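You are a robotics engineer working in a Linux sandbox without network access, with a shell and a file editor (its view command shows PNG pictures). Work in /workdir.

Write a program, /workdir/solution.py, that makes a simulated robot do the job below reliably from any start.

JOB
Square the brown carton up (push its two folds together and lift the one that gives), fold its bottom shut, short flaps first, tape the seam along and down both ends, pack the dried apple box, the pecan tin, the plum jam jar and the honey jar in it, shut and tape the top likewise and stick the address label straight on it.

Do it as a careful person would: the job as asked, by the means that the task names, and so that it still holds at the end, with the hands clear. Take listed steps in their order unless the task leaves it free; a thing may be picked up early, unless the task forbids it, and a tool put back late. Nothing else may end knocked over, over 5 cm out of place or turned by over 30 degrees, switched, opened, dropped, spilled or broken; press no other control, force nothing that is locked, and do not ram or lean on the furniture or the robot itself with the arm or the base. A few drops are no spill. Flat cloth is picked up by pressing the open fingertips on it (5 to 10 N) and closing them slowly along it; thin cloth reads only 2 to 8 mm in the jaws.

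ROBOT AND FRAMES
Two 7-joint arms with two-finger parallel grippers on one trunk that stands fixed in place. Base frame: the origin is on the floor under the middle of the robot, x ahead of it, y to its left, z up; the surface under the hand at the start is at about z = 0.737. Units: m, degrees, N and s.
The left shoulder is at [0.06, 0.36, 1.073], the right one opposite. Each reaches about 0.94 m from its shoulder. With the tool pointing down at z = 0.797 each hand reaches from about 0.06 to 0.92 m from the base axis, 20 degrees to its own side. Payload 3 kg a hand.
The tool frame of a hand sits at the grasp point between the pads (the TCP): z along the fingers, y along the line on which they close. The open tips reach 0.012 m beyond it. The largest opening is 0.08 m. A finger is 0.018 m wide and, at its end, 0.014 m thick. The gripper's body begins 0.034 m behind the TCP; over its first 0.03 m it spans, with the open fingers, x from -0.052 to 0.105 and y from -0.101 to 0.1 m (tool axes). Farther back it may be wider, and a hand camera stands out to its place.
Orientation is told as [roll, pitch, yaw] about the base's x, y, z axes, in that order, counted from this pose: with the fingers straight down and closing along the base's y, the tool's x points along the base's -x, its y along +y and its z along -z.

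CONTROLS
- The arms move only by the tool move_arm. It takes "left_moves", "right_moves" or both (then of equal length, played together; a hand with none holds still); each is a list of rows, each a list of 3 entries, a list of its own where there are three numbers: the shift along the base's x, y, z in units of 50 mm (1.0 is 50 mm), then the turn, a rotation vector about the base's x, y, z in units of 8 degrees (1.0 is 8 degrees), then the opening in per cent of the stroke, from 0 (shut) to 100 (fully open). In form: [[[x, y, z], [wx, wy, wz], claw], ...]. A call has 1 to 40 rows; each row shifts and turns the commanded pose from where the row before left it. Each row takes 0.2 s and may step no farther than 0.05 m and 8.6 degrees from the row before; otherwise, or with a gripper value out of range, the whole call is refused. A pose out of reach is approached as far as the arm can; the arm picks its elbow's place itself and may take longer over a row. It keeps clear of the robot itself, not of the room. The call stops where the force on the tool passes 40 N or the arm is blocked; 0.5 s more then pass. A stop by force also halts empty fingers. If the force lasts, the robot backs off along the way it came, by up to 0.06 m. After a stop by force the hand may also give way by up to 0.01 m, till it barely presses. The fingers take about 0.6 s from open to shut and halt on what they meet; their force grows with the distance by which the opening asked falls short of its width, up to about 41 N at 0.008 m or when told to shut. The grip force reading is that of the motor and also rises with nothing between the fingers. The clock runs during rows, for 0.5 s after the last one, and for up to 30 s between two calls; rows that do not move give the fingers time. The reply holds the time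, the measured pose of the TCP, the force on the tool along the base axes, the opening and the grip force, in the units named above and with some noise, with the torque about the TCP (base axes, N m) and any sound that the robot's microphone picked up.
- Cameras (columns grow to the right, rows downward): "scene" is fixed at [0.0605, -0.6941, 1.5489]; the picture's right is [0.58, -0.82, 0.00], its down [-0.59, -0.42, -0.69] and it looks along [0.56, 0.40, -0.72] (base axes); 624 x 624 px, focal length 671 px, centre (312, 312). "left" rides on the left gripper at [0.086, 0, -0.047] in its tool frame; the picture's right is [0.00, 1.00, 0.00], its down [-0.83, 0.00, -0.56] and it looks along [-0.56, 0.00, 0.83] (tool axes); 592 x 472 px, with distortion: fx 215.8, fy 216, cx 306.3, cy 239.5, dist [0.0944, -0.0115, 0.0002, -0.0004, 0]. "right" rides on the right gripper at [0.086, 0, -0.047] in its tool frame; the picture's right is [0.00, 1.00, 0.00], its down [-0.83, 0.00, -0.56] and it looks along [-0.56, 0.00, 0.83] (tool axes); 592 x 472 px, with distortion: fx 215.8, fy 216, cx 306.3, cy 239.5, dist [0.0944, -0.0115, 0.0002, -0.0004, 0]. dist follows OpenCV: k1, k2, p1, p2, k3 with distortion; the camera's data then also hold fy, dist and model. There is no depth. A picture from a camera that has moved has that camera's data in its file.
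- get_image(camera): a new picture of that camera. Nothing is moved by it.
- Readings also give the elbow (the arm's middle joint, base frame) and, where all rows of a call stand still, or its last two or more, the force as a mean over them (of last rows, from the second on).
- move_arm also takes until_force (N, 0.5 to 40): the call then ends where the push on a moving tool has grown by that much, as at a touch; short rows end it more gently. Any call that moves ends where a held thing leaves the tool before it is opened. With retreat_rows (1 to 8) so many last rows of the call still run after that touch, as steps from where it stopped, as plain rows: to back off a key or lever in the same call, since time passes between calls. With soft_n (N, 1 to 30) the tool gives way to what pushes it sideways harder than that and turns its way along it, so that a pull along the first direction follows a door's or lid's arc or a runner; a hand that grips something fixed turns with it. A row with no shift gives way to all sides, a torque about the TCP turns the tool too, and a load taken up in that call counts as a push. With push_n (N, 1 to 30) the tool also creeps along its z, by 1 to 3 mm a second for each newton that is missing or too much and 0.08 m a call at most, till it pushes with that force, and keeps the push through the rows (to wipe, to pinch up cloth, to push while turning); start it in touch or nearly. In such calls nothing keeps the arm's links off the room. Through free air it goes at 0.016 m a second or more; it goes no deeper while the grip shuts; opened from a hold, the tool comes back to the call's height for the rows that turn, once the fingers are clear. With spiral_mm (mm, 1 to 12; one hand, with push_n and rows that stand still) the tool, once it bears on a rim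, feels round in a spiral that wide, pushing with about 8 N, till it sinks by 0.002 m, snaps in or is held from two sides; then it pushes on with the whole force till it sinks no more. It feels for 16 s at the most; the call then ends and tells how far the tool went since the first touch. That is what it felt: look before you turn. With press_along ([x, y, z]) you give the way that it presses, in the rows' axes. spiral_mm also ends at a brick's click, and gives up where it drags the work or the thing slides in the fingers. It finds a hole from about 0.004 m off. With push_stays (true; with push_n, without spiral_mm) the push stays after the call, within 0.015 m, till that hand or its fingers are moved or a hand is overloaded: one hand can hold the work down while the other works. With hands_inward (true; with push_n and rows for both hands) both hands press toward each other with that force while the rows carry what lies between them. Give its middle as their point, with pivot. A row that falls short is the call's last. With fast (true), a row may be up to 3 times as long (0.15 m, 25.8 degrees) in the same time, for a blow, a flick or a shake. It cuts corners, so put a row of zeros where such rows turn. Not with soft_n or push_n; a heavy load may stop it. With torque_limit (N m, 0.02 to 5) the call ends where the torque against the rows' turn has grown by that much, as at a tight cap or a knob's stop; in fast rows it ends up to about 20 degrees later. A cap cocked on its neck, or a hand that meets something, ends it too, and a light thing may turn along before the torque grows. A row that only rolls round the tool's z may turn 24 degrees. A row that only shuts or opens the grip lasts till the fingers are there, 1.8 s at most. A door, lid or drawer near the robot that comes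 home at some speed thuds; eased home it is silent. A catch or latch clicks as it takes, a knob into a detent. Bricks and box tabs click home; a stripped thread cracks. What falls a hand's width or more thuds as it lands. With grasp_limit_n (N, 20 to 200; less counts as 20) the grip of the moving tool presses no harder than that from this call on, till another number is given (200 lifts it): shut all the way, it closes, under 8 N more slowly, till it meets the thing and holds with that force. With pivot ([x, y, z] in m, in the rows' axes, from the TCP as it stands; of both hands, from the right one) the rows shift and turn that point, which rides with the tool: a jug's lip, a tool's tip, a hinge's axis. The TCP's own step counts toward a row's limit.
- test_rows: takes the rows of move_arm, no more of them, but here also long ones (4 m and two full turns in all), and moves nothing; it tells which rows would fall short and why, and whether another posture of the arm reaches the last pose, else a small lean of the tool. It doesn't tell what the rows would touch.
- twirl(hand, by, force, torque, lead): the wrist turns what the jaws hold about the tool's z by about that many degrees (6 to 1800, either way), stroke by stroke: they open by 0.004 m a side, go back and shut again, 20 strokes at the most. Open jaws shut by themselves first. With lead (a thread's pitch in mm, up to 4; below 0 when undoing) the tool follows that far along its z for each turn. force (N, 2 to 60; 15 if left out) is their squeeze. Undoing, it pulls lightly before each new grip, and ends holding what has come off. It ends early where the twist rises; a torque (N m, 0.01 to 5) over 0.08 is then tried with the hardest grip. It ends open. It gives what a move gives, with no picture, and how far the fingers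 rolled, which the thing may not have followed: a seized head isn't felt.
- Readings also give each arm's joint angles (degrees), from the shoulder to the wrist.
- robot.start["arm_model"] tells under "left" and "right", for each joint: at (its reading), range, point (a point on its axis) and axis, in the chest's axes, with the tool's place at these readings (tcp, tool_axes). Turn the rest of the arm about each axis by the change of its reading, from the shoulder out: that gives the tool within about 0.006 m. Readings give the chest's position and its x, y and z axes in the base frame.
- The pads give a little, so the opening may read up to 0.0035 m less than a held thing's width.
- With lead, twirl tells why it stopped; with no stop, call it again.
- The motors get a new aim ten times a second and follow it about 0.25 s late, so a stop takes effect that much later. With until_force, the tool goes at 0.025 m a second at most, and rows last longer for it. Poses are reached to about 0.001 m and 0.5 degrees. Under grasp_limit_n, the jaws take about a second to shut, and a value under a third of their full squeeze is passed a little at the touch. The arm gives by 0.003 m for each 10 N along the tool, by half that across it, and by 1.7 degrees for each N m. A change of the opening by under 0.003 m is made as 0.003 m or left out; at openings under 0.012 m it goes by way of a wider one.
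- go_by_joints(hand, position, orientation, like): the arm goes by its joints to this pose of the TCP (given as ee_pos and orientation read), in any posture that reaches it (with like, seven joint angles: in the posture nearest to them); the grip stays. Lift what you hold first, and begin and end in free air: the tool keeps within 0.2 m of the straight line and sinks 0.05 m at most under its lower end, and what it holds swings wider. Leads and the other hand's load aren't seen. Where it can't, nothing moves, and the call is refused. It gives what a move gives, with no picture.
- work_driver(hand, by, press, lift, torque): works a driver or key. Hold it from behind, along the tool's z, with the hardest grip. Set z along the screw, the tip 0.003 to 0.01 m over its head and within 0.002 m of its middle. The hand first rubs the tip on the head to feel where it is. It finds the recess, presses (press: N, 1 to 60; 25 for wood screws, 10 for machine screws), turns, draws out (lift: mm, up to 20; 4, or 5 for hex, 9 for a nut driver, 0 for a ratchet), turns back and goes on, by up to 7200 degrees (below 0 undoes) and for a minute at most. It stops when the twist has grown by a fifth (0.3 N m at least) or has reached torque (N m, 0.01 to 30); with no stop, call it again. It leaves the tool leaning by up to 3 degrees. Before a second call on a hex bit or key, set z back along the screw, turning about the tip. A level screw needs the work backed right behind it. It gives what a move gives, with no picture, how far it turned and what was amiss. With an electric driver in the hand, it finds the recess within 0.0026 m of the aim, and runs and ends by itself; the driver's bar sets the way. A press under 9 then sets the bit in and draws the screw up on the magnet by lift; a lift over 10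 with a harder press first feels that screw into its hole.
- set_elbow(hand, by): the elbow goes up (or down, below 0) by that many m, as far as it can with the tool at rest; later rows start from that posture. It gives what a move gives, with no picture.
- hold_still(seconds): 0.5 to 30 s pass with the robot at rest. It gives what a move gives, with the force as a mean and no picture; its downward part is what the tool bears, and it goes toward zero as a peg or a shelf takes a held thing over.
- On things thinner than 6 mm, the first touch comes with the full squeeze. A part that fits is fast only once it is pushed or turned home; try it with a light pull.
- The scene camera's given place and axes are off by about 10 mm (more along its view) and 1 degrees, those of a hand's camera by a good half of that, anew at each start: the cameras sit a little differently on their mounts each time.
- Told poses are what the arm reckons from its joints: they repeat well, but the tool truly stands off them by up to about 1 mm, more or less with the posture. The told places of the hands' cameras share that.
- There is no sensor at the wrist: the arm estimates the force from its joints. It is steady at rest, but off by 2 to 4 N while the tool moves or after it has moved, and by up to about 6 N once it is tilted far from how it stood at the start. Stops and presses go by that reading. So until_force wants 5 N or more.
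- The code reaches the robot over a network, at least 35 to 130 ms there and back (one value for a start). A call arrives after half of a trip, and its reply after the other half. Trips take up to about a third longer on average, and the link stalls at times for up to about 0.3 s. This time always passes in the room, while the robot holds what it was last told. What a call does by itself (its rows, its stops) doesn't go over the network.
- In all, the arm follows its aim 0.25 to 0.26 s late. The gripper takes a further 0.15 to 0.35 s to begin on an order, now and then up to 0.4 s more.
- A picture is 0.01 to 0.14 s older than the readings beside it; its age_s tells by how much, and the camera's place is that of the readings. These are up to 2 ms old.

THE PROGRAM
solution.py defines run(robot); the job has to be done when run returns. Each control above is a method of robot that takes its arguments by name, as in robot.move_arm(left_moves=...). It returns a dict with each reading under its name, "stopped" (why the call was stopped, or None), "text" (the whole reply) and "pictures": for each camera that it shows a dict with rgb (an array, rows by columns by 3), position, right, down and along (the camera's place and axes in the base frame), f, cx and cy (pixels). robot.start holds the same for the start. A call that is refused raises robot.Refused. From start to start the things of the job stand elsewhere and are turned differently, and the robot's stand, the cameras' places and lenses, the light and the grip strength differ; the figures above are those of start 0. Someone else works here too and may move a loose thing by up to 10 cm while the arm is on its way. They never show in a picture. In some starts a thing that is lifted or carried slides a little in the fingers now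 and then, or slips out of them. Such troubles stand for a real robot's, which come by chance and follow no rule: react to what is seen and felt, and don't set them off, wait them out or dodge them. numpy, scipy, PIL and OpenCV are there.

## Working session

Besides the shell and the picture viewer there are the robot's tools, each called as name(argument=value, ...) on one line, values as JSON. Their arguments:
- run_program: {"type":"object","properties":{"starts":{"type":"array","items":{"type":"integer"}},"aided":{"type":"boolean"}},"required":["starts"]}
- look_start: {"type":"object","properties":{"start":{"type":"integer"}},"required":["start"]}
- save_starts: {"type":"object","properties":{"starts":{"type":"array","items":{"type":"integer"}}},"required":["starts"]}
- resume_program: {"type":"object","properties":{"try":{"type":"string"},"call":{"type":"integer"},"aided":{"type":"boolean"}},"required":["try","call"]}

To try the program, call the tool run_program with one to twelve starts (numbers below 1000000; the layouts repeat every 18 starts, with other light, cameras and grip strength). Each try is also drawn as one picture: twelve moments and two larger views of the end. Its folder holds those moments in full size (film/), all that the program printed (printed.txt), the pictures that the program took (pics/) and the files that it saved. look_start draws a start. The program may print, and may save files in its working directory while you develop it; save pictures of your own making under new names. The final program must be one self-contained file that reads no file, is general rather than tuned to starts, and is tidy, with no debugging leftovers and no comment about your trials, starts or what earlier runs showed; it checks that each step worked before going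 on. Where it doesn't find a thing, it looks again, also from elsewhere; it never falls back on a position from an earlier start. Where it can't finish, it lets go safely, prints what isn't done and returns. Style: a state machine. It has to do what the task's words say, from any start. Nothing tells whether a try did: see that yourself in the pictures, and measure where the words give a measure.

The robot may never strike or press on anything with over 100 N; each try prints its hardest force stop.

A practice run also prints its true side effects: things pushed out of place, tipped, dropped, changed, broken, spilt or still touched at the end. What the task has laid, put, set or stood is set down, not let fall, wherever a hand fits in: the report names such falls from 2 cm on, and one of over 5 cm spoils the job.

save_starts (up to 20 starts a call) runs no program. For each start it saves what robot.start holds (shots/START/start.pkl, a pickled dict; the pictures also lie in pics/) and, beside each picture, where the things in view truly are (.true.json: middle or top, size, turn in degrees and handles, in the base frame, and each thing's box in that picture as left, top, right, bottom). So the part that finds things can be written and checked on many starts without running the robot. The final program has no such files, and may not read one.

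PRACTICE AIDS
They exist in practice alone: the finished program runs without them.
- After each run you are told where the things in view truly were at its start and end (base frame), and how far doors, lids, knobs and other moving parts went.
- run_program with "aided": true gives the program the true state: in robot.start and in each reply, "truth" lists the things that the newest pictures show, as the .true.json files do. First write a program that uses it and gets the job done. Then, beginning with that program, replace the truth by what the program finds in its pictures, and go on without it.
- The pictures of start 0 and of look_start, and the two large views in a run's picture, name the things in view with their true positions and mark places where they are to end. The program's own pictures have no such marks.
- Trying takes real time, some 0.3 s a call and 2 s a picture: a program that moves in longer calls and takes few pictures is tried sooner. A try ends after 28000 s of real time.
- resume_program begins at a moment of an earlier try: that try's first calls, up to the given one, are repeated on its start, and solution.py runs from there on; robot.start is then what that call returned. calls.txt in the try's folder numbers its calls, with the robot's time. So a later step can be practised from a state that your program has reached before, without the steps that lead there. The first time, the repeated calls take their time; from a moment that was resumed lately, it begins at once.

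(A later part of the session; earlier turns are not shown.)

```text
truly, at the start (base frame, m): brown carton middle [0.637, -0.069, 0.748], turned -83.0 degrees; dried apple box middle [0.531, 0.323, 0.764], turned 49.0 degrees; brown carton inside top [0.593, -0.075, 0.835], turned -83.0 degrees; pecan tin middle [0.662, 0.188, 0.762], turned 19.0 degrees; plum jam jar middle [0.628, 0.27, 0.775], turned 92.0 degrees; honey jar middle [0.555, 0.163, 0.775], turned 120.0 degrees; address label middle [0.788, 0.193, 0.822], turned -109.0 degrees; brown carton back bottom flap middle [0.565, -0.25, 0.758], turned to 0.0 degrees (shut 90.0, open 0.0); brown carton front bottom flap middle [0.544, -0.081, 0.748], turned to 0.0 degrees (shut 90.0, open 0.0); brown carton left bottom flap middle [0.543, -0.046, 0.755], turned to 0.0 degrees (shut 90.0, open 0.0); brown carton back wall middle [0.658, -0.238, 0.758], turned to 178.0 degrees (shut 90.0, open 0.0); brown carton left wall middle [0.633, -0.035, 0.755], turned to 2.0 degrees (shut 90.0, open 0.0); brown carton back top flap middle [0.752, -0.226, 0.758], turned to 0.0 degrees (shut 90.0, open 0.0); brown carton front top flap middle [0.73, -0.058, 0.748], turned to 0.0 degrees (shut 90.0, open 0.0); brown carton left top flap middle [0.722, -0.023, 0.755], turned to 0.0 degrees (shut 90.0, open 0.0); label feeder middle [0.812, 0.184, 0.784], turned -109.0 degrees
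truly, at the end (base frame, m): brown carton middle [0.637, -0.069, 0.748], turned -83.0 degrees; dried apple box middle [0.531, 0.323, 0.764], turned 49.0 degrees; brown carton inside top [0.593, -0.075, 0.835], turned -83.0 degrees; pecan tin middle [0.662, 0.188, 0.762], turned 19.0 degrees; plum jam jar middle [0.628, 0.27, 0.775], turned 92.0 degrees; honey jar middle [0.555, 0.163, 0.775], turned 120.0 degrees; address label middle [0.788, 0.193, 0.822], turned -109.0 degrees; label feeder middle [0.812, 0.184, 0.784], turned -109.0 degrees; brown carton left top flap middle [0.722, -0.023, 0.755], turned to 0.0 degrees (shut 90.0, open 0.0); brown carton front top flap middle [0.73, -0.058, 0.748], turned to 0.0 degrees (shut 90.0, open 0.0); brown carton left wall middle [0.633, -0.035, 0.755], turned to 2.0 degrees (shut 90.0, open 0.0); brown carton left bottom flap middle [0.543, -0.046, 0.755], turned to 0.0 degrees (shut 90.0, open 0.0); brown carton front bottom flap middle [0.544, -0.081, 0.748], turned to 0.0 degrees (shut 90.0, open 0.0); leaflet middle [1.024, -0.142, 0.879], turned -97.0 degrees
truly, parts that move: brown carton back bottom flap turns from 90 (shut) to 0 (open) degrees: 0 at the start, 0 to 0 on the way, 0 at the end; brown carton front bottom flap turns from 90 (shut) to 0 (open) degrees: 0 at the start, 0 to 0 on the way, 0 at the end; brown carton left bottom flap turns from 90 (shut) to 0 (open) degrees: 0 at the start, 0 to 0 on the way, 0 at the end; brown carton back wall turns from 90 (shut) to 0 (open) degrees: 178 at the start, 178 to 178 on the way, 178 at the end; brown carton left wall turns from 90 (shut) to 0 (open) degrees: 2 at the start, 2 to 2 on the way, 2 at the end; brown carton back top flap turns from 90 (shut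) to 0 (open) degrees: 0 at the start, 0 to 0 on the way, 0 at the end; brown carton front top flap turns from 90 (shut) to 0 (open) degrees: 0 at the start, 0 to 0 on the way, 0 at the end; brown carton left top flap turns from 90 (shut) to 0 (open) degrees: 0 at the start, 0 to 0 on the way, 0 at the end

start 4: the program ran to its end; ended at 45 s after 32 calls; force stops 0; side effects: none; picture: runs/044_start4/film.png
truly, at the start (base frame, m): brown carton middle [0.693, -0.065, 0.739], turned -73.0 degrees; dried apple box middle [0.564, 0.147, 0.754], turned -101.0 degrees; brown carton inside top [0.651, -0.078, 0.826], turned -73.0 degrees; pecan tin middle [0.559, 0.279, 0.752], turned -96.0 degrees; plum jam jar middle [0.5, 0.03, 0.766], turned -50.0 degrees; honey jar middle [0.708, 0.142, 0.766], turned 117.0 degrees; address label middle [0.712, 0.28, 0.812], turned -99.0 degrees; label feeder middle [0.737, 0.276, 0.775], turned -99.0 degrees; brown carton back bottom flap middle [0.653, -0.255, 0.749], turned to 0.0 degrees (shut 90.0, open 0.0); brown carton front bottom flap middle [0.604, -0.093, 0.739], turned to 0.0 degrees (shut 90.0, open 0.0); brown carton left bottom flap middle [0.597, -0.058, 0.746], turned to 0.0 degrees (shut 90.0, open 0.0); brown carton right bottom flap middle [0.667, -0.288, 0.742], turned to -0.0 degrees (shut 90.0, open 0.0); brown carton back wall middle [0.743, -0.228, 0.749], turned to 178.0 degrees (shut 90.0, open 0.0); brown carton left wall middle [0.683, -0.032, 0.746], turned to 2.0 degrees (shut 90.0, open 0.0); brown carton right wall middle [0.753, -0.262, 0.742], turned to 2.0 degrees (shut 90.0, open 0.0)
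truly, at the end (base frame, m): brown carton middle [0.693, -0.065, 0.739], turned -73.0 degrees; dried apple box middle [0.564, 0.147, 0.754], turned -101.0 degrees; brown carton inside top [0.651, -0.078, 0.826], turned -73.0 degrees; pecan tin middle [0.559, 0.279, 0.752], turned -96.0 degrees; plum jam jar middle [0.5, 0.03, 0.766], turned -50.0 degrees; honey jar middle [0.708, 0.142, 0.766], turned 117.0 degrees; address label middle [0.712, 0.28, 0.812], turned -99.0 degrees; label feeder middle [0.737, 0.276, 0.775], turned -99.0 degrees; brown carton left top flap middle [0.769, -0.005, 0.746], turned to 0.0 degrees (shut 90.0, open 0.0); brown carton left wall middle [0.683, -0.032, 0.746], turned to 2.0 degrees (shut 90.0, open 0.0); brown carton front top flap middle [0.783, -0.038, 0.739], turned to 0.0 degrees (shut 90.0, open 0.0); brown carton left bottom flap middle [0.597, -0.058, 0.746], turned to 0.0 degrees (shut 90.0, open 0.0)
truly, parts that move: brown carton back bottom flap turns from 90 (shut) to 0 (open) degrees: 0 at the start, 0 to 0 on the way, 0 at the end; brown carton front bottom flap turns from 90 (shut) to 0 (open) degrees: 0 at the start, 0 to 0 on the way, 0 at the end; brown carton left bottom flap turns from 90 (shut) to 0 (open) degrees: 0 at the start, 0 to 0 on the way, 0 at the end; brown carton right bottom flap turns from 90 (shut) to 0 (open) degrees: -0 at the start, -0 to -0 on the way, -0 at the end; brown carton back wall turns from 90 (shut) to 0 (open) degrees: 178 at the start, 178 to 178 on the way, 178 at the end; brown carton left wall turns from 90 (shut) to 0 (open) degrees: 2 at the start, 2 to 2 on the way, 2 at the end; brown carton right wall turns from 90 (shut) to 0 (open) degrees: 2 at the start, 2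 to 2 on the way, 2 at the end; brown carton back top flap turns from 90 (shut) to 0 (open) degrees: 0 at the start, 0 to 0 on the way, 0 at the end

start 5: the program ran to its end; ended at 39 s after 32 calls; force stops 0; side effects: none; picture: runs/044_start5/film.png
truly, at the start (base frame, m): brown carton middle [0.622, -0.127, 0.735], turned -90.0 degrees; dried apple box middle [0.473, 0.182, 0.75], turned -56.0 degrees; brown carton inside top [0.578, -0.126, 0.822], turned -90.0 degrees; pecan tin middle [0.586, 0.22, 0.748], turned -176.0 degrees; plum jam jar middle [0.572, 0.139, 0.762], turned -98.0 degrees; honey jar middle [0.476, 0.031, 0.762], turned -84.0 degrees; address label middle [0.713, 0.138, 0.808], turned -90.0 degrees; brown carton back bottom flap middle [0.527, -0.296, 0.745], turned to 0.0 degrees (shut 90.0, open 0.0); brown carton back wall middle [0.621, -0.297, 0.745], turned to 178.0 degrees (shut 90.0, open 0.0); brown carton right bottom flap middle [0.531, -0.331, 0.738], turned to -0.0 degrees (shut 90.0, open 0.0); brown carton right wall middle [0.621, -0.332, 0.738], turned to 2.0 degrees (shut 90.0, open 0.0); brown carton front bottom flap middle [0.528, -0.126, 0.735], turned to 0.0 degrees (shut 90.0, open 0.0); brown carton left bottom flap middle [0.532, -0.091, 0.742], turned to 0.0 degrees (shut 90.0, open 0.0); brown carton left wall middle [0.622, -0.092, 0.742], turned to 2.0 degrees (shut 90.0, open 0.0); brown carton back top flap middle [0.715, -0.297, 0.745], turned to 0.0 degrees (shut 90.0, open 0.0); brown carton right top flap middle [0.711, -0.332, 0.738], turned to -0.0 degrees (shut 90.0, open 0.0)
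truly, at the end (base frame, m): brown carton middle [0.622, -0.127, 0.735], turned -90.0 degrees; dried apple box middle [0.473, 0.182, 0.75], turned -56.0 degrees; brown carton inside top [0.578, -0.126, 0.822], turned -90.0 degrees; pecan tin middle [0.586, 0.22, 0.748], turned -176.0 degrees; plum jam jar middle [0.572, 0.139, 0.762], turned -98.0 degrees; honey jar middle [0.476, 0.031, 0.762], turned -84.0 degrees; address label middle [0.713, 0.138, 0.808], turned -90.0 degrees; label feeder middle [0.739, 0.138, 0.771], turned -90.0 degrees; brown carton left top flap middle [0.712, -0.092, 0.742], turned to 0.0 degrees (shut 90.0, open 0.0); brown carton left wall middle [0.622, -0.092, 0.742], turned to 2.0 degrees (shut 90.0, open 0.0); brown carton front top flap middle [0.716, -0.127, 0.735], turned to 0.0 degrees (shut 90.0, open 0.0); brown carton left bottom flap middle [0.532, -0.091, 0.742], turned to 0.0 degrees (shut 90.0, open 0.0); brown carton front bottom flap middle [0.528, -0.126, 0.735], turned to 0.0 degrees (shut 90.0, open 0.0); red tape gun middle [0.629, -0.543, 0.762], turned 10.0 degrees
truly, parts that move: brown carton back bottom flap turns from 90 (shut) to 0 (open) degrees: 0 at the start, 0 to 0 on the way, 0 at the end; brown carton back wall turns from 90 (shut) to 0 (open) degrees: 178 at the start, 178 to 178 on the way, 178 at the end; brown carton right bottom flap turns from 90 (shut) to 0 (open) degrees: -0 at the start, -0 to -0 on the way, -0 at the end; brown carton right wall turns from 90 (shut) to 0 (open) degrees: 2 at the start, 2 to 2 on the way, 2 at the end; brown carton front bottom flap turns from 90 (shut) to 0 (open) degrees: 0 at the start, 0 to 0 on the way, 0 at the end; brown carton left bottom flap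 turns from 90 (shut) to 0 (open) degrees: 0 at the start, 0 to 0 on the way, 0 at the end; brown carton left wall turns from 90 (shut) to 0 (open) degrees: 2 at the start, 2 to 2 on the way, 2 at the end; brown carton back top flap turns from 90 (shut) to 0 (open) degrees: 0 at the start, 0 to 0 on the way, 0 at the end

start 6: the program ran to its end; ended at 40 s after 32 calls; force stops 0; side effects: none; picture: runs/044_start6/film.png
truly, at the start (base frame, m): brown carton middle [0.454, -0.181, 0.738], turned -70.0 degrees; dried apple box middle [0.344, 0.191, 0.754], turned -89.0 degrees; brown carton inside top [0.412, -0.197, 0.825], turned -70.0 degrees; pecan tin middle [0.448, 0.237, 0.752], turned -69.0 degrees; plum jam jar middle [0.493, 0.058, 0.765], turned -89.0 degrees; honey jar middle [0.394, 0.026, 0.765], turned -93.0 degrees; address label middle [0.597, 0.122, 0.812], turned -79.0 degrees; label feeder middle [0.623, 0.127, 0.774], turned -79.0 degrees; brown carton back top flap middle [0.601, -0.308, 0.748], turned to 0.0 degrees (shut 90.0, open 0.0); brown carton right top flap middle [0.609, -0.342, 0.741], turned to -0.0 degrees (shut 90.0, open 0.0); leaflet middle [0.864, -0.168, 0.869], turned -70.0 degrees; brown carton back wall middle [0.513, -0.341, 0.748], turned to 178.0 degrees (shut 90.0, open 0.0); brown carton right wall middle [0.525, -0.374, 0.741], turned to 2.0 degrees (shut 90.0, open 0.0); brown carton front top flap middle [0.542, -0.149, 0.738], turned to 0.0 degrees (shut 90.0, open 0.0); brown carton left top flap middle [0.526, -0.117, 0.745], turned to 0.0 degrees (shut 90.0, open 0.0); brown carton back bottom flap middle [0.425, -0.373, 0.748], turned to 0.0 degrees (shut 90.0, open 0.0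)
truly, at the end (base frame, m): brown carton middle [0.454, -0.181, 0.738], turned -70.0 degrees; dried apple box middle [0.344, 0.191, 0.754], turned -89.0 degrees; brown carton inside top [0.412, -0.197, 0.825], turned -70.0 degrees; pecan tin middle [0.448, 0.237, 0.752], turned -69.0 degrees; plum jam jar middle [0.493, 0.058, 0.765], turned -89.0 degrees; honey jar middle [0.394, 0.026, 0.765], turned -93.0 degrees; address label middle [0.597, 0.122, 0.812], turned -79.0 degrees; label feeder middle [0.623, 0.127, 0.774], turned -79.0 degrees; brown carton left top flap middle [0.526, -0.117, 0.745], turned to 0.0 degrees (shut 90.0, open 0.0); brown carton front top flap middle [0.542, -0.149, 0.738], turned to 0.0 degrees (shut 90.0, open 0.0); brown carton left wall middle [0.442, -0.148, 0.745], turned to 2.0 degrees (shut 90.0, open 0.0); red tape gun middle [0.602, -0.577, 0.766], turned 22.0 degrees; leaflet middle [0.864, -0.168, 0.869], turned -70.0 degrees; brown carton right bottom flap middle [0.44, -0.405, 0.741], turned to -0.0 degrees (shut 90.0, open 0.0); brown carton left bottom flap middle [0.357, -0.179, 0.745], turned to 0.0 degrees (shut 90.0, open 0.0); brown carton back bottom flap middle [0.425, -0.373, 0.748], turned to 0.0 degrees (shut 90.0, open 0.0)
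truly, parts that move: brown carton back top flap turns from 90 (shut) to 0 (open) degrees: 0 at the start, 0 to 0 on the way, 0 at the end; brown carton right top flap turns from 90 (shut) to 0 (open) degrees: -0 at the start, -0 to -0 on the way, -0 at the end; brown carton back wall turns from 90 (shut) to 0 (open) degrees: 178 at the start, 178 to 178 on the way, 178 at the end; brown carton right wall turns from 90 (shut) to 0 (open) degrees: 2 at the start, 2 to 2 on the way, 2 at the end; brown carton front top flap turns from 90 (shut) to 0 (open) degrees: 0 at the start, 0 to 0 on the way, 0 at the end; brown carton left top flap turns from 90 (shut) to 0 (open) degrees: 0 at the start, 0 to 0 on the way, 0 at the end; brown carton back bottom flap turns from 90 (shut) to 0 (open) degrees: 0 at the start, 0 to 0 on the way, 0 at the end; brown carton right bottom flap turns from 90 (shut) to 0 (open) degrees: -0 at the start, -0 to -0 on the way, -0 at the end

start 7: the program ran to its end; ended at 38 s after 32 calls; force stops 0; side effects: none; picture: runs/044_start7/film.png
truly, at the start (base frame, m): brown carton middle [0.65, -0.17, 0.747], turned -122.0 degrees; dried apple box middle [0.461, 0.055, 0.762], turned -97.0 degrees; brown carton inside top [0.612, -0.146, 0.833], turned -122.0 degrees; pecan tin middle [0.513, 0.206, 0.76], turned 119.0 degrees; plum jam jar middle [0.414, 0.244, 0.773], turned 98.0 degrees; honey jar middle [0.452, -0.095, 0.773], turned -88.0 degrees; address label middle [0.697, 0.105, 0.82], turned -69.0 degrees; brown carton back wall middle [0.561, -0.314, 0.757], turned to 178.0 degrees (shut 90.0, open 0.0); brown carton right wall middle [0.542, -0.344, 0.75], turned to 2.0 degrees (shut 90.0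, open 0.0); brown carton back bottom flap middle [0.481, -0.265, 0.757], turned to 0.0 degrees (shut 90.0, open 0.0); brown carton right bottom flap middle [0.466, -0.297, 0.75], turned to -0.0 degrees (shut 90.0, open 0.0); brown carton back top flap middle [0.641, -0.364, 0.757], turned to 0.0 degrees (shut 90.0, open 0.0); brown carton right top flap middle [0.619, -0.392, 0.75], turned to -0.0 degrees (shut 90.0, open 0.0); label feeder middle [0.722, 0.114, 0.782], turned -69.0 degrees; brown carton front bottom flap middle [0.571, -0.121, 0.747], turned to 0.0 degrees (shut 90.0, open 0.0); brown carton left wall middle [0.669, -0.14, 0.754], turned to 2.0 degrees (shut 90.0, open 0.0)
truly, at the end (base frame, m): brown carton middle [0.65, -0.17, 0.747], turned -122.0 degrees; dried apple box middle [0.461, 0.055, 0.762], turned -97.0 degrees; brown carton inside top [0.612, -0.146, 0.833], turned -122.0 degrees; pecan tin middle [0.513, 0.206, 0.76], turned 119.0 degrees; plum jam jar middle [0.414, 0.244, 0.773], turned 98.0 degrees; honey jar middle [0.452, -0.095, 0.773], turned -88.0 degrees; address label middle [0.697, 0.105, 0.82], turned -69.0 degrees; label feeder middle [0.722, 0.114, 0.782], turned -69.0 degrees; brown carton left bottom flap middle [0.592, -0.093, 0.754], turned to 0.0 degrees (shut 90.0, open 0.0); brown carton left wall middle [0.669, -0.14, 0.754], turned to 2.0 degrees (shut 90.0, open 0.0); brown carton front bottom flap middle [0.571, -0.121, 0.747], turned to 0.0 degrees (shut 90.0, open 0.0); brown carton left top flap middle [0.745, -0.187, 0.754], turned to 0.0 degrees (shut 90.0, open 0.0); brown carton front top flap middle [0.73, -0.219, 0.747], turned to 0.0 degrees (shut 90.0, open 0.0); red tape gun middle [0.637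, -0.544, 0.774], turned 23.0 degrees
truly, parts that move: brown carton back wall turns from 90 (shut) to 0 (open) degrees: 178 at the start, 178 to 178 on the way, 178 at the end; brown carton right wall turns from 90 (shut) to 0 (open) degrees: 2 at the start, 2 to 2 on the way, 2 at the end; brown carton back bottom flap turns from 90 (shut) to 0 (open) degrees: 0 at the start, 0 to 0 on the way, 0 at the end; brown carton right bottom flap turns from 90 (shut) to 0 (open) degrees: -0 at the start, -0 to -0 on the way, -0 at the end; brown carton back top flap turns from 90 (shut) to 0 (open) degrees: 0 at the start, 0 to 0 on the way, 0 at the end; brown carton right top flap turns from 90 (shut) to 0 (open) degrees: -0 at the start, -0 to -0 on the way, -0 at the end; brown carton front bottom flap turns from 90 (shut) to 0 (open) degrees: 0 at the start, 0 to 0 on the way, 0 at the end; brown carton left wall turns from 90 (shut) to 0 (open) degrees: 2 at the start, 2 to 2 on the way, 2 at the end

start 8: the program ran to its end; ended at 43 s after 32 calls; force stops 0; side effects: none; picture: runs/044_start8/film.png
truly, at the start (base frame, m): brown carton middle [0.581, -0.105, 0.737], turned -85.0 degrees; dried apple box middle [0.516, 0.069, 0.752], turned -172.0 degrees; brown carton inside top [0.536, -0.11, 0.823], turned -85.0 degrees; pecan tin middle [0.562, 0.171, 0.75], turned -90.0 degrees; plum jam jar middle [0.567, 0.27, 0.763], turned -176.0 degrees; honey jar middle [0.41, 0.239, 0.763], turned 2.0 degrees; address label middle [0.645, 0.167, 0.81], turned -85.0 degrees; brown carton back wall middle [0.597, -0.275, 0.746], turned to 178.0 degrees (shut 90.0, open 0.0); brown carton back bottom flap middle [0.504, -0.283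, 0.746], turned to 0.0 degrees (shut 90.0, open 0.0); brown carton front bottom flap middle [0.487, -0.114, 0.737], turned to 0.0 degrees (shut 90.0, open 0.0); brown carton left wall middle [0.578, -0.07, 0.744], turned to 2.0 degrees (shut 90.0, open 0.0); brown carton left bottom flap middle [0.488, -0.079, 0.744], turned to 0.0 degrees (shut 90.0, open 0.0); label feeder middle [0.671, 0.169, 0.772], turned -85.0 degrees; brown carton right wall middle [0.6, -0.31, 0.74], turned to 2.0 degrees (shut 90.0, open 0.0); brown carton right bottom flap middle [0.511, -0.318, 0.74], turned to -0.0 degrees (shut 90.0, open 0.0); brown carton back top flap middle [0.69, -0.266, 0.746], turned to 0.0 degrees (shut 90.0, open 0.0)
truly, at the end (base frame, m): brown carton middle [0.581, -0.105, 0.737], turned -85.0 degrees; dried apple box middle [0.516, 0.069, 0.752], turned -172.0 degrees; pecan tin middle [0.562, 0.171, 0.75], turned -90.0 degrees; plum jam jar middle [0.567, 0.27, 0.763], turned -176.0 degrees; honey jar middle [0.41, 0.239, 0.763], turned 2.0 degrees; address label middle [0.645, 0.167, 0.81], turned -85.0 degrees; label feeder middle [0.671, 0.169, 0.772], turned -85.0 degrees; brown carton left top flap middle [0.667, -0.062, 0.744], turned to 0.0 degrees (shut 90.0, open 0.0); brown carton left wall middle [0.578, -0.07, 0.744], turned to 2.0 degrees (shut 90.0, open 0.0); brown carton front top flap middle [0.674, -0.097, 0.737], turned to 0.0 degrees (shut 90.0, open 0.0); brown carton left bottom flap middle [0.488, -0.079, 0.744], turned to 0.0 degrees (shut 90.0, open 0.0); brown carton front bottom flap middle [0.487, -0.114, 0.737], turned to 0.0 degrees (shut 90.0, open 0.0); red tape gun middle [0.629, -0.519, 0.764], turned 15.0 degrees
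truly, parts that move: brown carton back wall turns from 90 (shut) to 0 (open) degrees: 178 at the start, 178 to 178 on the way, 178 at the end; brown carton back bottom flap turns from 90 (shut) to 0 (open) degrees: 0 at the start, 0 to 0 on the way, 0 at the end; brown carton front bottom flap turns from 90 (shut) to 0 (open) degrees: 0 at the start, 0 to 0 on the way, 0 at the end; brown carton left wall turns from 90 (shut) to 0 (open) degrees: 2 at the start, 2 to 2 on the way, 2 at the end; brown carton left bottom flap turns from 90 (shut) to 0 (open) degrees: 0 at the start, 0 to 0 on the way, 0 at the end; brown carton right wall turns from 90 (shut) to 0 (open) degrees: 2 at the start, 2 to 2 on the way, 2 at the end; brown carton right bottom flap turns from 90 (shut) to 0 (open) degrees: -0 at the start, -0 to -0 on the way, -0 at the end; brown carton back top flap turns from 90 (shut) to 0 (open) degrees: 0 at the start, 0 to 0 on the way, 0 at the end

start 9: the program ran to its end; ended at 38 s after 32 calls; force stops 0; side effects: none; picture: runs/044_start9/film.png
truly, at the start (base frame, m): brown carton middle [0.593, -0.285, 0.741], turned -94.0 degrees; dried apple box middle [0.54, 0.137, 0.756], turned -176.0 degrees; brown carton inside top [0.548, -0.282, 0.828], turned -94.0 degrees; pecan tin middle [0.601, 0.01, 0.754], turned 22.0 degrees; plum jam jar middle [0.474, -0.06, 0.768], turned -155.0 degrees; honey jar middle [0.611, -0.112, 0.768], turned -3.0 degrees; address label middle [0.721, 0.023, 0.814], turned -77.0 degrees; brown carton back bottom flap middle [0.487, -0.448, 0.751], turned to 0.0 degrees (shut 90.0, open 0.0); brown carton back wall middle [0.581, -0.455, 0.751], turned to 178.0 degrees (shut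 90.0, open 0.0); brown carton front bottom flap middle [0.499, -0.279, 0.741], turned to 0.0 degrees (shut 90.0, open 0.0); brown carton left bottom flap middle [0.505, -0.244, 0.748], turned to 0.0 degrees (shut 90.0, open 0.0); brown carton back top flap middle [0.674, -0.461, 0.751], turned to 0.0 degrees (shut 90.0, open 0.0); brown carton left wall middle [0.595, -0.25, 0.748], turned to 2.0 degrees (shut 90.0, open 0.0); label feeder middle [0.746, 0.028, 0.777], turned -77.0 degrees; brown carton front top flap middle [0.686, -0.292, 0.741], turned to 0.0 degrees (shut 90.0, open 0.0); brown carton left top flap middle [0.685, -0.257, 0.748], turned to 0.0 degrees (shut 90.0, open 0.0)
truly, at the end (base frame, m): brown carton middle [0.593, -0.285, 0.741], turned -94.0 degrees; dried apple box middle [0.54, 0.137, 0.756], turned -176.0 degrees; brown carton inside top [0.548, -0.282, 0.828], turned -94.0 degrees; pecan tin middle [0.601, 0.01, 0.754], turned 22.0 degrees; plum jam jar middle [0.474, -0.06, 0.768], turned -155.0 degrees; honey jar middle [0.611, -0.112, 0.768], turned -3.0 degrees; address label middle [0.721, 0.023, 0.814], turned -77.0 degrees; label feeder middle [0.746, 0.028, 0.777], turned -77.0 degrees; brown carton left top flap middle [0.685, -0.257, 0.748], turned to 0.0 degrees (shut 90.0, open 0.0); red tape gun middle [0.528, -0.686, 0.768], turned 8.0 degrees; brown carton left wall middle [0.595, -0.25, 0.748], turned to 2.0 degrees (shut 90.0, open 0.0); leaflet middle [0.86, -0.289, 0.872], turned -90.0 degrees; brown carton front top flap middle [0.686, -0.292, 0.741], turned to 0.0 degrees (shut 90.0, open 0.0); brown carton right bottom flap middle [0.488, -0.484, 0.744], turned to -0.0 degrees (shut 90.0, open 0.0); brown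 carton left bottom flap middle [0.505, -0.244, 0.748], turned to 0.0 degrees (shut 90.0, open 0.0); brown carton back bottom flap middle [0.487, -0.448, 0.751], turned to 0.0 degrees (shut 90.0, open 0.0)
truly, parts that move: brown carton back bottom flap turns from 90 (shut) to 0 (open) degrees: 0 at the start, 0 to 0 on the way, 0 at the end; brown carton back wall turns from 90 (shut) to 0 (open) degrees: 178 at the start, 178 to 178 on the way, 178 at the end; brown carton front bottom flap turns from 90 (shut) to 0 (open) degrees: 0 at the start, 0 to 0 on the way, 0 at the end; brown carton left bottom flap turns from 90 (shut) to 0 (open) degrees: 0 at the start, 0 to 0 on the way, 0 at the end; brown carton back top flap turns from 90 (shut) to 0 (open) degrees: 0 at the start, 0 to 0 on the way, 0 at the end; brown carton left wall turns from 90 (shut) to 0 (open) degrees: 2 at the start, 2 to 2 on the way, 2 at the end; brown carton front top flap turns from 90 (shut) to 0 (open) degrees: 0 at the start, 0 to 0 on the way, 0 at the end; brown carton left top flap turns from 90 (shut) to 0 (open) degrees: 0 at the start, 0 to 0 on the way, 0 at the end

start 10: the program ran to its end; ended at 39 s after 32 calls; force stops 0; side effects: none; picture: runs/044_start10/film.png
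truly, at the start (base frame, m): brown carton middle [0.584, -0.123, 0.751], turned -82.0 degrees; dried apple box middle [0.407, 0.28, 0.767], turned 69.0 degrees; brown carton inside top [0.54, -0.13, 0.838], turned -82.0 degrees; pecan tin middle [0.498, 0.174, 0.765], turned 19.0 degrees; plum jam jar middle [0.558, 0.079, 0.778], turned -99.0 degrees; honey jar middle [0.379, 0.094, 0.778], turned -7.0 degrees; address label middle [0.611, 0.208, 0.825], turned -98.0 degrees; brown carton front bottom flap middle [0.491, -0.137, 0.751], turned to 0.0 degrees (shut 90.0, open 0.0); brown carton left bottom flap middle [0.49, -0.102, 0.758], turned to 0.0 degrees (shut 90.0, open 0.0); brown carton left wall middle [0.579, -0.088, 0.758], turned to 2.0 degrees (shut 90.0, open 0.0); brown carton back bottom flap middle [0.516, -0.305, 0.761], turned to 0.0 degrees (shut 90.0, open 0.0); brown carton back wall middle [0.609, -0.291, 0.761], turned to 178.0 degrees (shut 90.0, open 0.0); label feeder middle [0.637, 0.205, 0.787], turned -98.0 degrees; brown carton left top flap middle [0.668, -0.075, 0.758], turned to 0.0 degrees (shut 90.0, open 0.0); brown carton front top flap middle [0.677, -0.109, 0.751], turned to 0.0 degrees (shut 90.0, open 0.0); brown carton back top flap middle [0.702, -0.278, 0.761], turned to 0.0 degrees (shut 90.0, open 0.0)
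truly, at the end (base frame, m): brown carton middle [0.584, -0.123, 0.751], turned -82.0 degrees; dried apple box middle [0.407, 0.28, 0.767], turned 69.0 degrees; brown carton inside top [0.54, -0.13, 0.838], turned -82.0 degrees; pecan tin middle [0.498, 0.174, 0.765], turned 19.0 degrees; plum jam jar middle [0.558, 0.079, 0.778], turned -99.0 degrees; honey jar middle [0.379, 0.094, 0.778], turned -7.0 degrees; address label middle [0.611, 0.208, 0.825], turned -98.0 degrees; label feeder middle [0.637, 0.205, 0.787], turned -98.0 degrees; brown carton left top flap middle [0.668, -0.075, 0.758], turned to 0.0 degrees (shut 90.0, open 0.0); brown carton left wall middle [0.579, -0.088, 0.758], turned to 2.0 degrees (shut 90.0, open 0.0); brown carton left bottom flap middle [0.49, -0.102, 0.758], turned to 0.0 degrees (shut 90.0, open 0.0); brown carton front top flap middle [0.677, -0.109, 0.751], turned to 0.0 degrees (shut 90.0, open 0.0); brown carton front bottom flap middle [0.491, -0.137, 0.751], turned to 0.0 degrees (shut 90.0, open 0.0)
truly, parts that move: brown carton front bottom flap turns from 90 (shut) to 0 (open) degrees: 0 at the start, 0 to 0 on the way, 0 at the end; brown carton left bottom flap turns from 90 (shut) to 0 (open) degrees: 0 at the start, 0 to 0 on the way, 0 at the end; brown carton left wall turns from 90 (shut) to 0 (open) degrees: 2 at the start, 2 to 2 on the way, 2 at the end; brown carton back bottom flap turns from 90 (shut) to 0 (open) degrees: 0 at the start, 0 to 0 on the way, 0 at the end; brown carton back wall turns from 90 (shut) to 0 (open) degrees: 178 at the start, 178 to 178 on the way, 178 at the end; brown carton left top flap turns from 90 (shut) to 0 (open) degrees: 0 at the start, 0 to 0 on the way, 0 at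 the end; brown carton front top flap turns from 90 (shut) to 0 (open) degrees: 0 at the start, 0 to 0 on the way, 0 at the end; brown carton back top flap turns from 90 (shut) to 0 (open) degrees: 0 at the start, 0 to 0 on the way, 0 at the end

start 11: the program ran to its end; ended at 43 s after 32 calls; force stops 0; side effects: none; picture: runs/044_start11/film.png
truly, at the start (base frame, m): brown carton middle [0.65, -0.242, 0.751], turned -114.0 degrees; dried apple box middle [0.519, 0.06, 0.766], turned -152.0 degrees; brown carton inside top [0.61, -0.224, 0.838], turned -114.0 degrees; pecan tin middle [0.591, 0.176, 0.764], turned 160.0 degrees; plum jam jar middle [0.589, -0.051, 0.778], turned 137.0 degrees; honey jar middle [0.479, 0.164, 0.778], turned 37.0 degrees; address label middle [0.762, -0.025, 0.825], turned -83.0 degrees; brown carton back wall middle [0.58, -0.397, 0.761], turned to 178.0 degrees (shut 90.0, open 0.0); brown carton back bottom flap middle [0.494, -0.358, 0.761], turned to 0.0 degrees (shut 90.0, open 0.0); brown carton front bottom flap middle [0.565, -0.203, 0.751], turned to 0.0 degrees (shut 90.0, open 0.0); brown carton left wall middle [0.665, -0.21, 0.758], turned to 2.0 degrees (shut 90.0, open 0.0); brown carton right wall middle [0.565, -0.429, 0.754], turned to 2.0 degrees (shut 90.0, open 0.0); brown carton left bottom flap middle [0.583, -0.173, 0.758], turned to 0.0 degrees (shut 90.0, open 0.0); brown carton right bottom flap middle [0.483, -0.391, 0.754], turned to -0.0 degrees (shut 90.0, open 0.0); brown carton back top flap middle [0.665, -0.436, 0.761], turned to 0.0 degrees (shut 90.0, open 0.0); brown carton front top flap middle [0.736, -0.281, 0.751], turned to 0.0 degrees (shut 90.0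, open 0.0)
truly, at the end (base frame, m): brown carton middle [0.65, -0.242, 0.751], turned -114.0 degrees; dried apple box middle [0.519, 0.06, 0.766], turned -152.0 degrees; brown carton inside top [0.61, -0.224, 0.838], turned -114.0 degrees; pecan tin middle [0.591, 0.176, 0.764], turned 160.0 degrees; plum jam jar middle [0.589, -0.051, 0.778], turned 137.0 degrees; honey jar middle [0.479, 0.164, 0.778], turned 37.0 degrees; address label middle [0.762, -0.025, 0.825], turned -83.0 degrees; label feeder middle [0.788, -0.022, 0.787], turned -83.0 degrees; brown carton left wall middle [0.665, -0.21, 0.758], turned to 2.0 degrees (shut 90.0, open 0.0); brown carton left bottom flap middle [0.583, -0.173, 0.758], turned to 0.0 degrees (shut 90.0, open 0.0); brown carton left top flap middle [0.747, -0.247, 0.758], turned to 0.0 degrees (shut 90.0, open 0.0); brown carton front bottom flap middle [0.565, -0.203, 0.751], turned to 0.0 degrees (shut 90.0, open 0.0); brown carton front top flap middle [0.736, -0.281, 0.751], turned to 0.0 degrees (shut 90.0, open 0.0); leaflet middle [0.983, -0.282, 0.882], turned -94.0 degrees; brown carton right bottom flap middle [0.483, -0.391, 0.754], turned to -0.0 degrees (shut 90.0, open 0.0); red tape gun middle [0.675, -0.618, 0.778], turned -17.0 degrees
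truly, parts that move: brown carton back wall turns from 90 (shut) to 0 (open) degrees: 178 at the start, 178 to 178 on the way, 178 at the end; brown carton back bottom flap turns from 90 (shut) to 0 (open) degrees: 0 at the start, 0 to 0 on the way, 0 at the end; brown carton front bottom flap turns from 90 (shut) to 0 (open) degrees: 0 at the start, 0 to 0 on the way, 0 at the end; brown carton left wall turns from 90 (shut) to 0 (open) degrees: 2 at the start, 2 to 2 on the way, 2 at the end; brown carton right wall turns from 90 (shut) to 0 (open) degrees: 2 at the start, 2 to 2 on the way, 2 at the end; brown carton left bottom flap turns from 90 (shut) to 0 (open) degrees: 0 at the start, 0 to 0 on the way, 0 at the end; brown carton right bottom flap turns from 90 (shut) to 0 (open) degrees: -0 at the start, -0 to -0 on the way, -0 at the end; brown carton back top flap turns from 90 (shut) to 0 (open) degrees: 0 at the start, 0 to 0 on the way, 0 at the end
```

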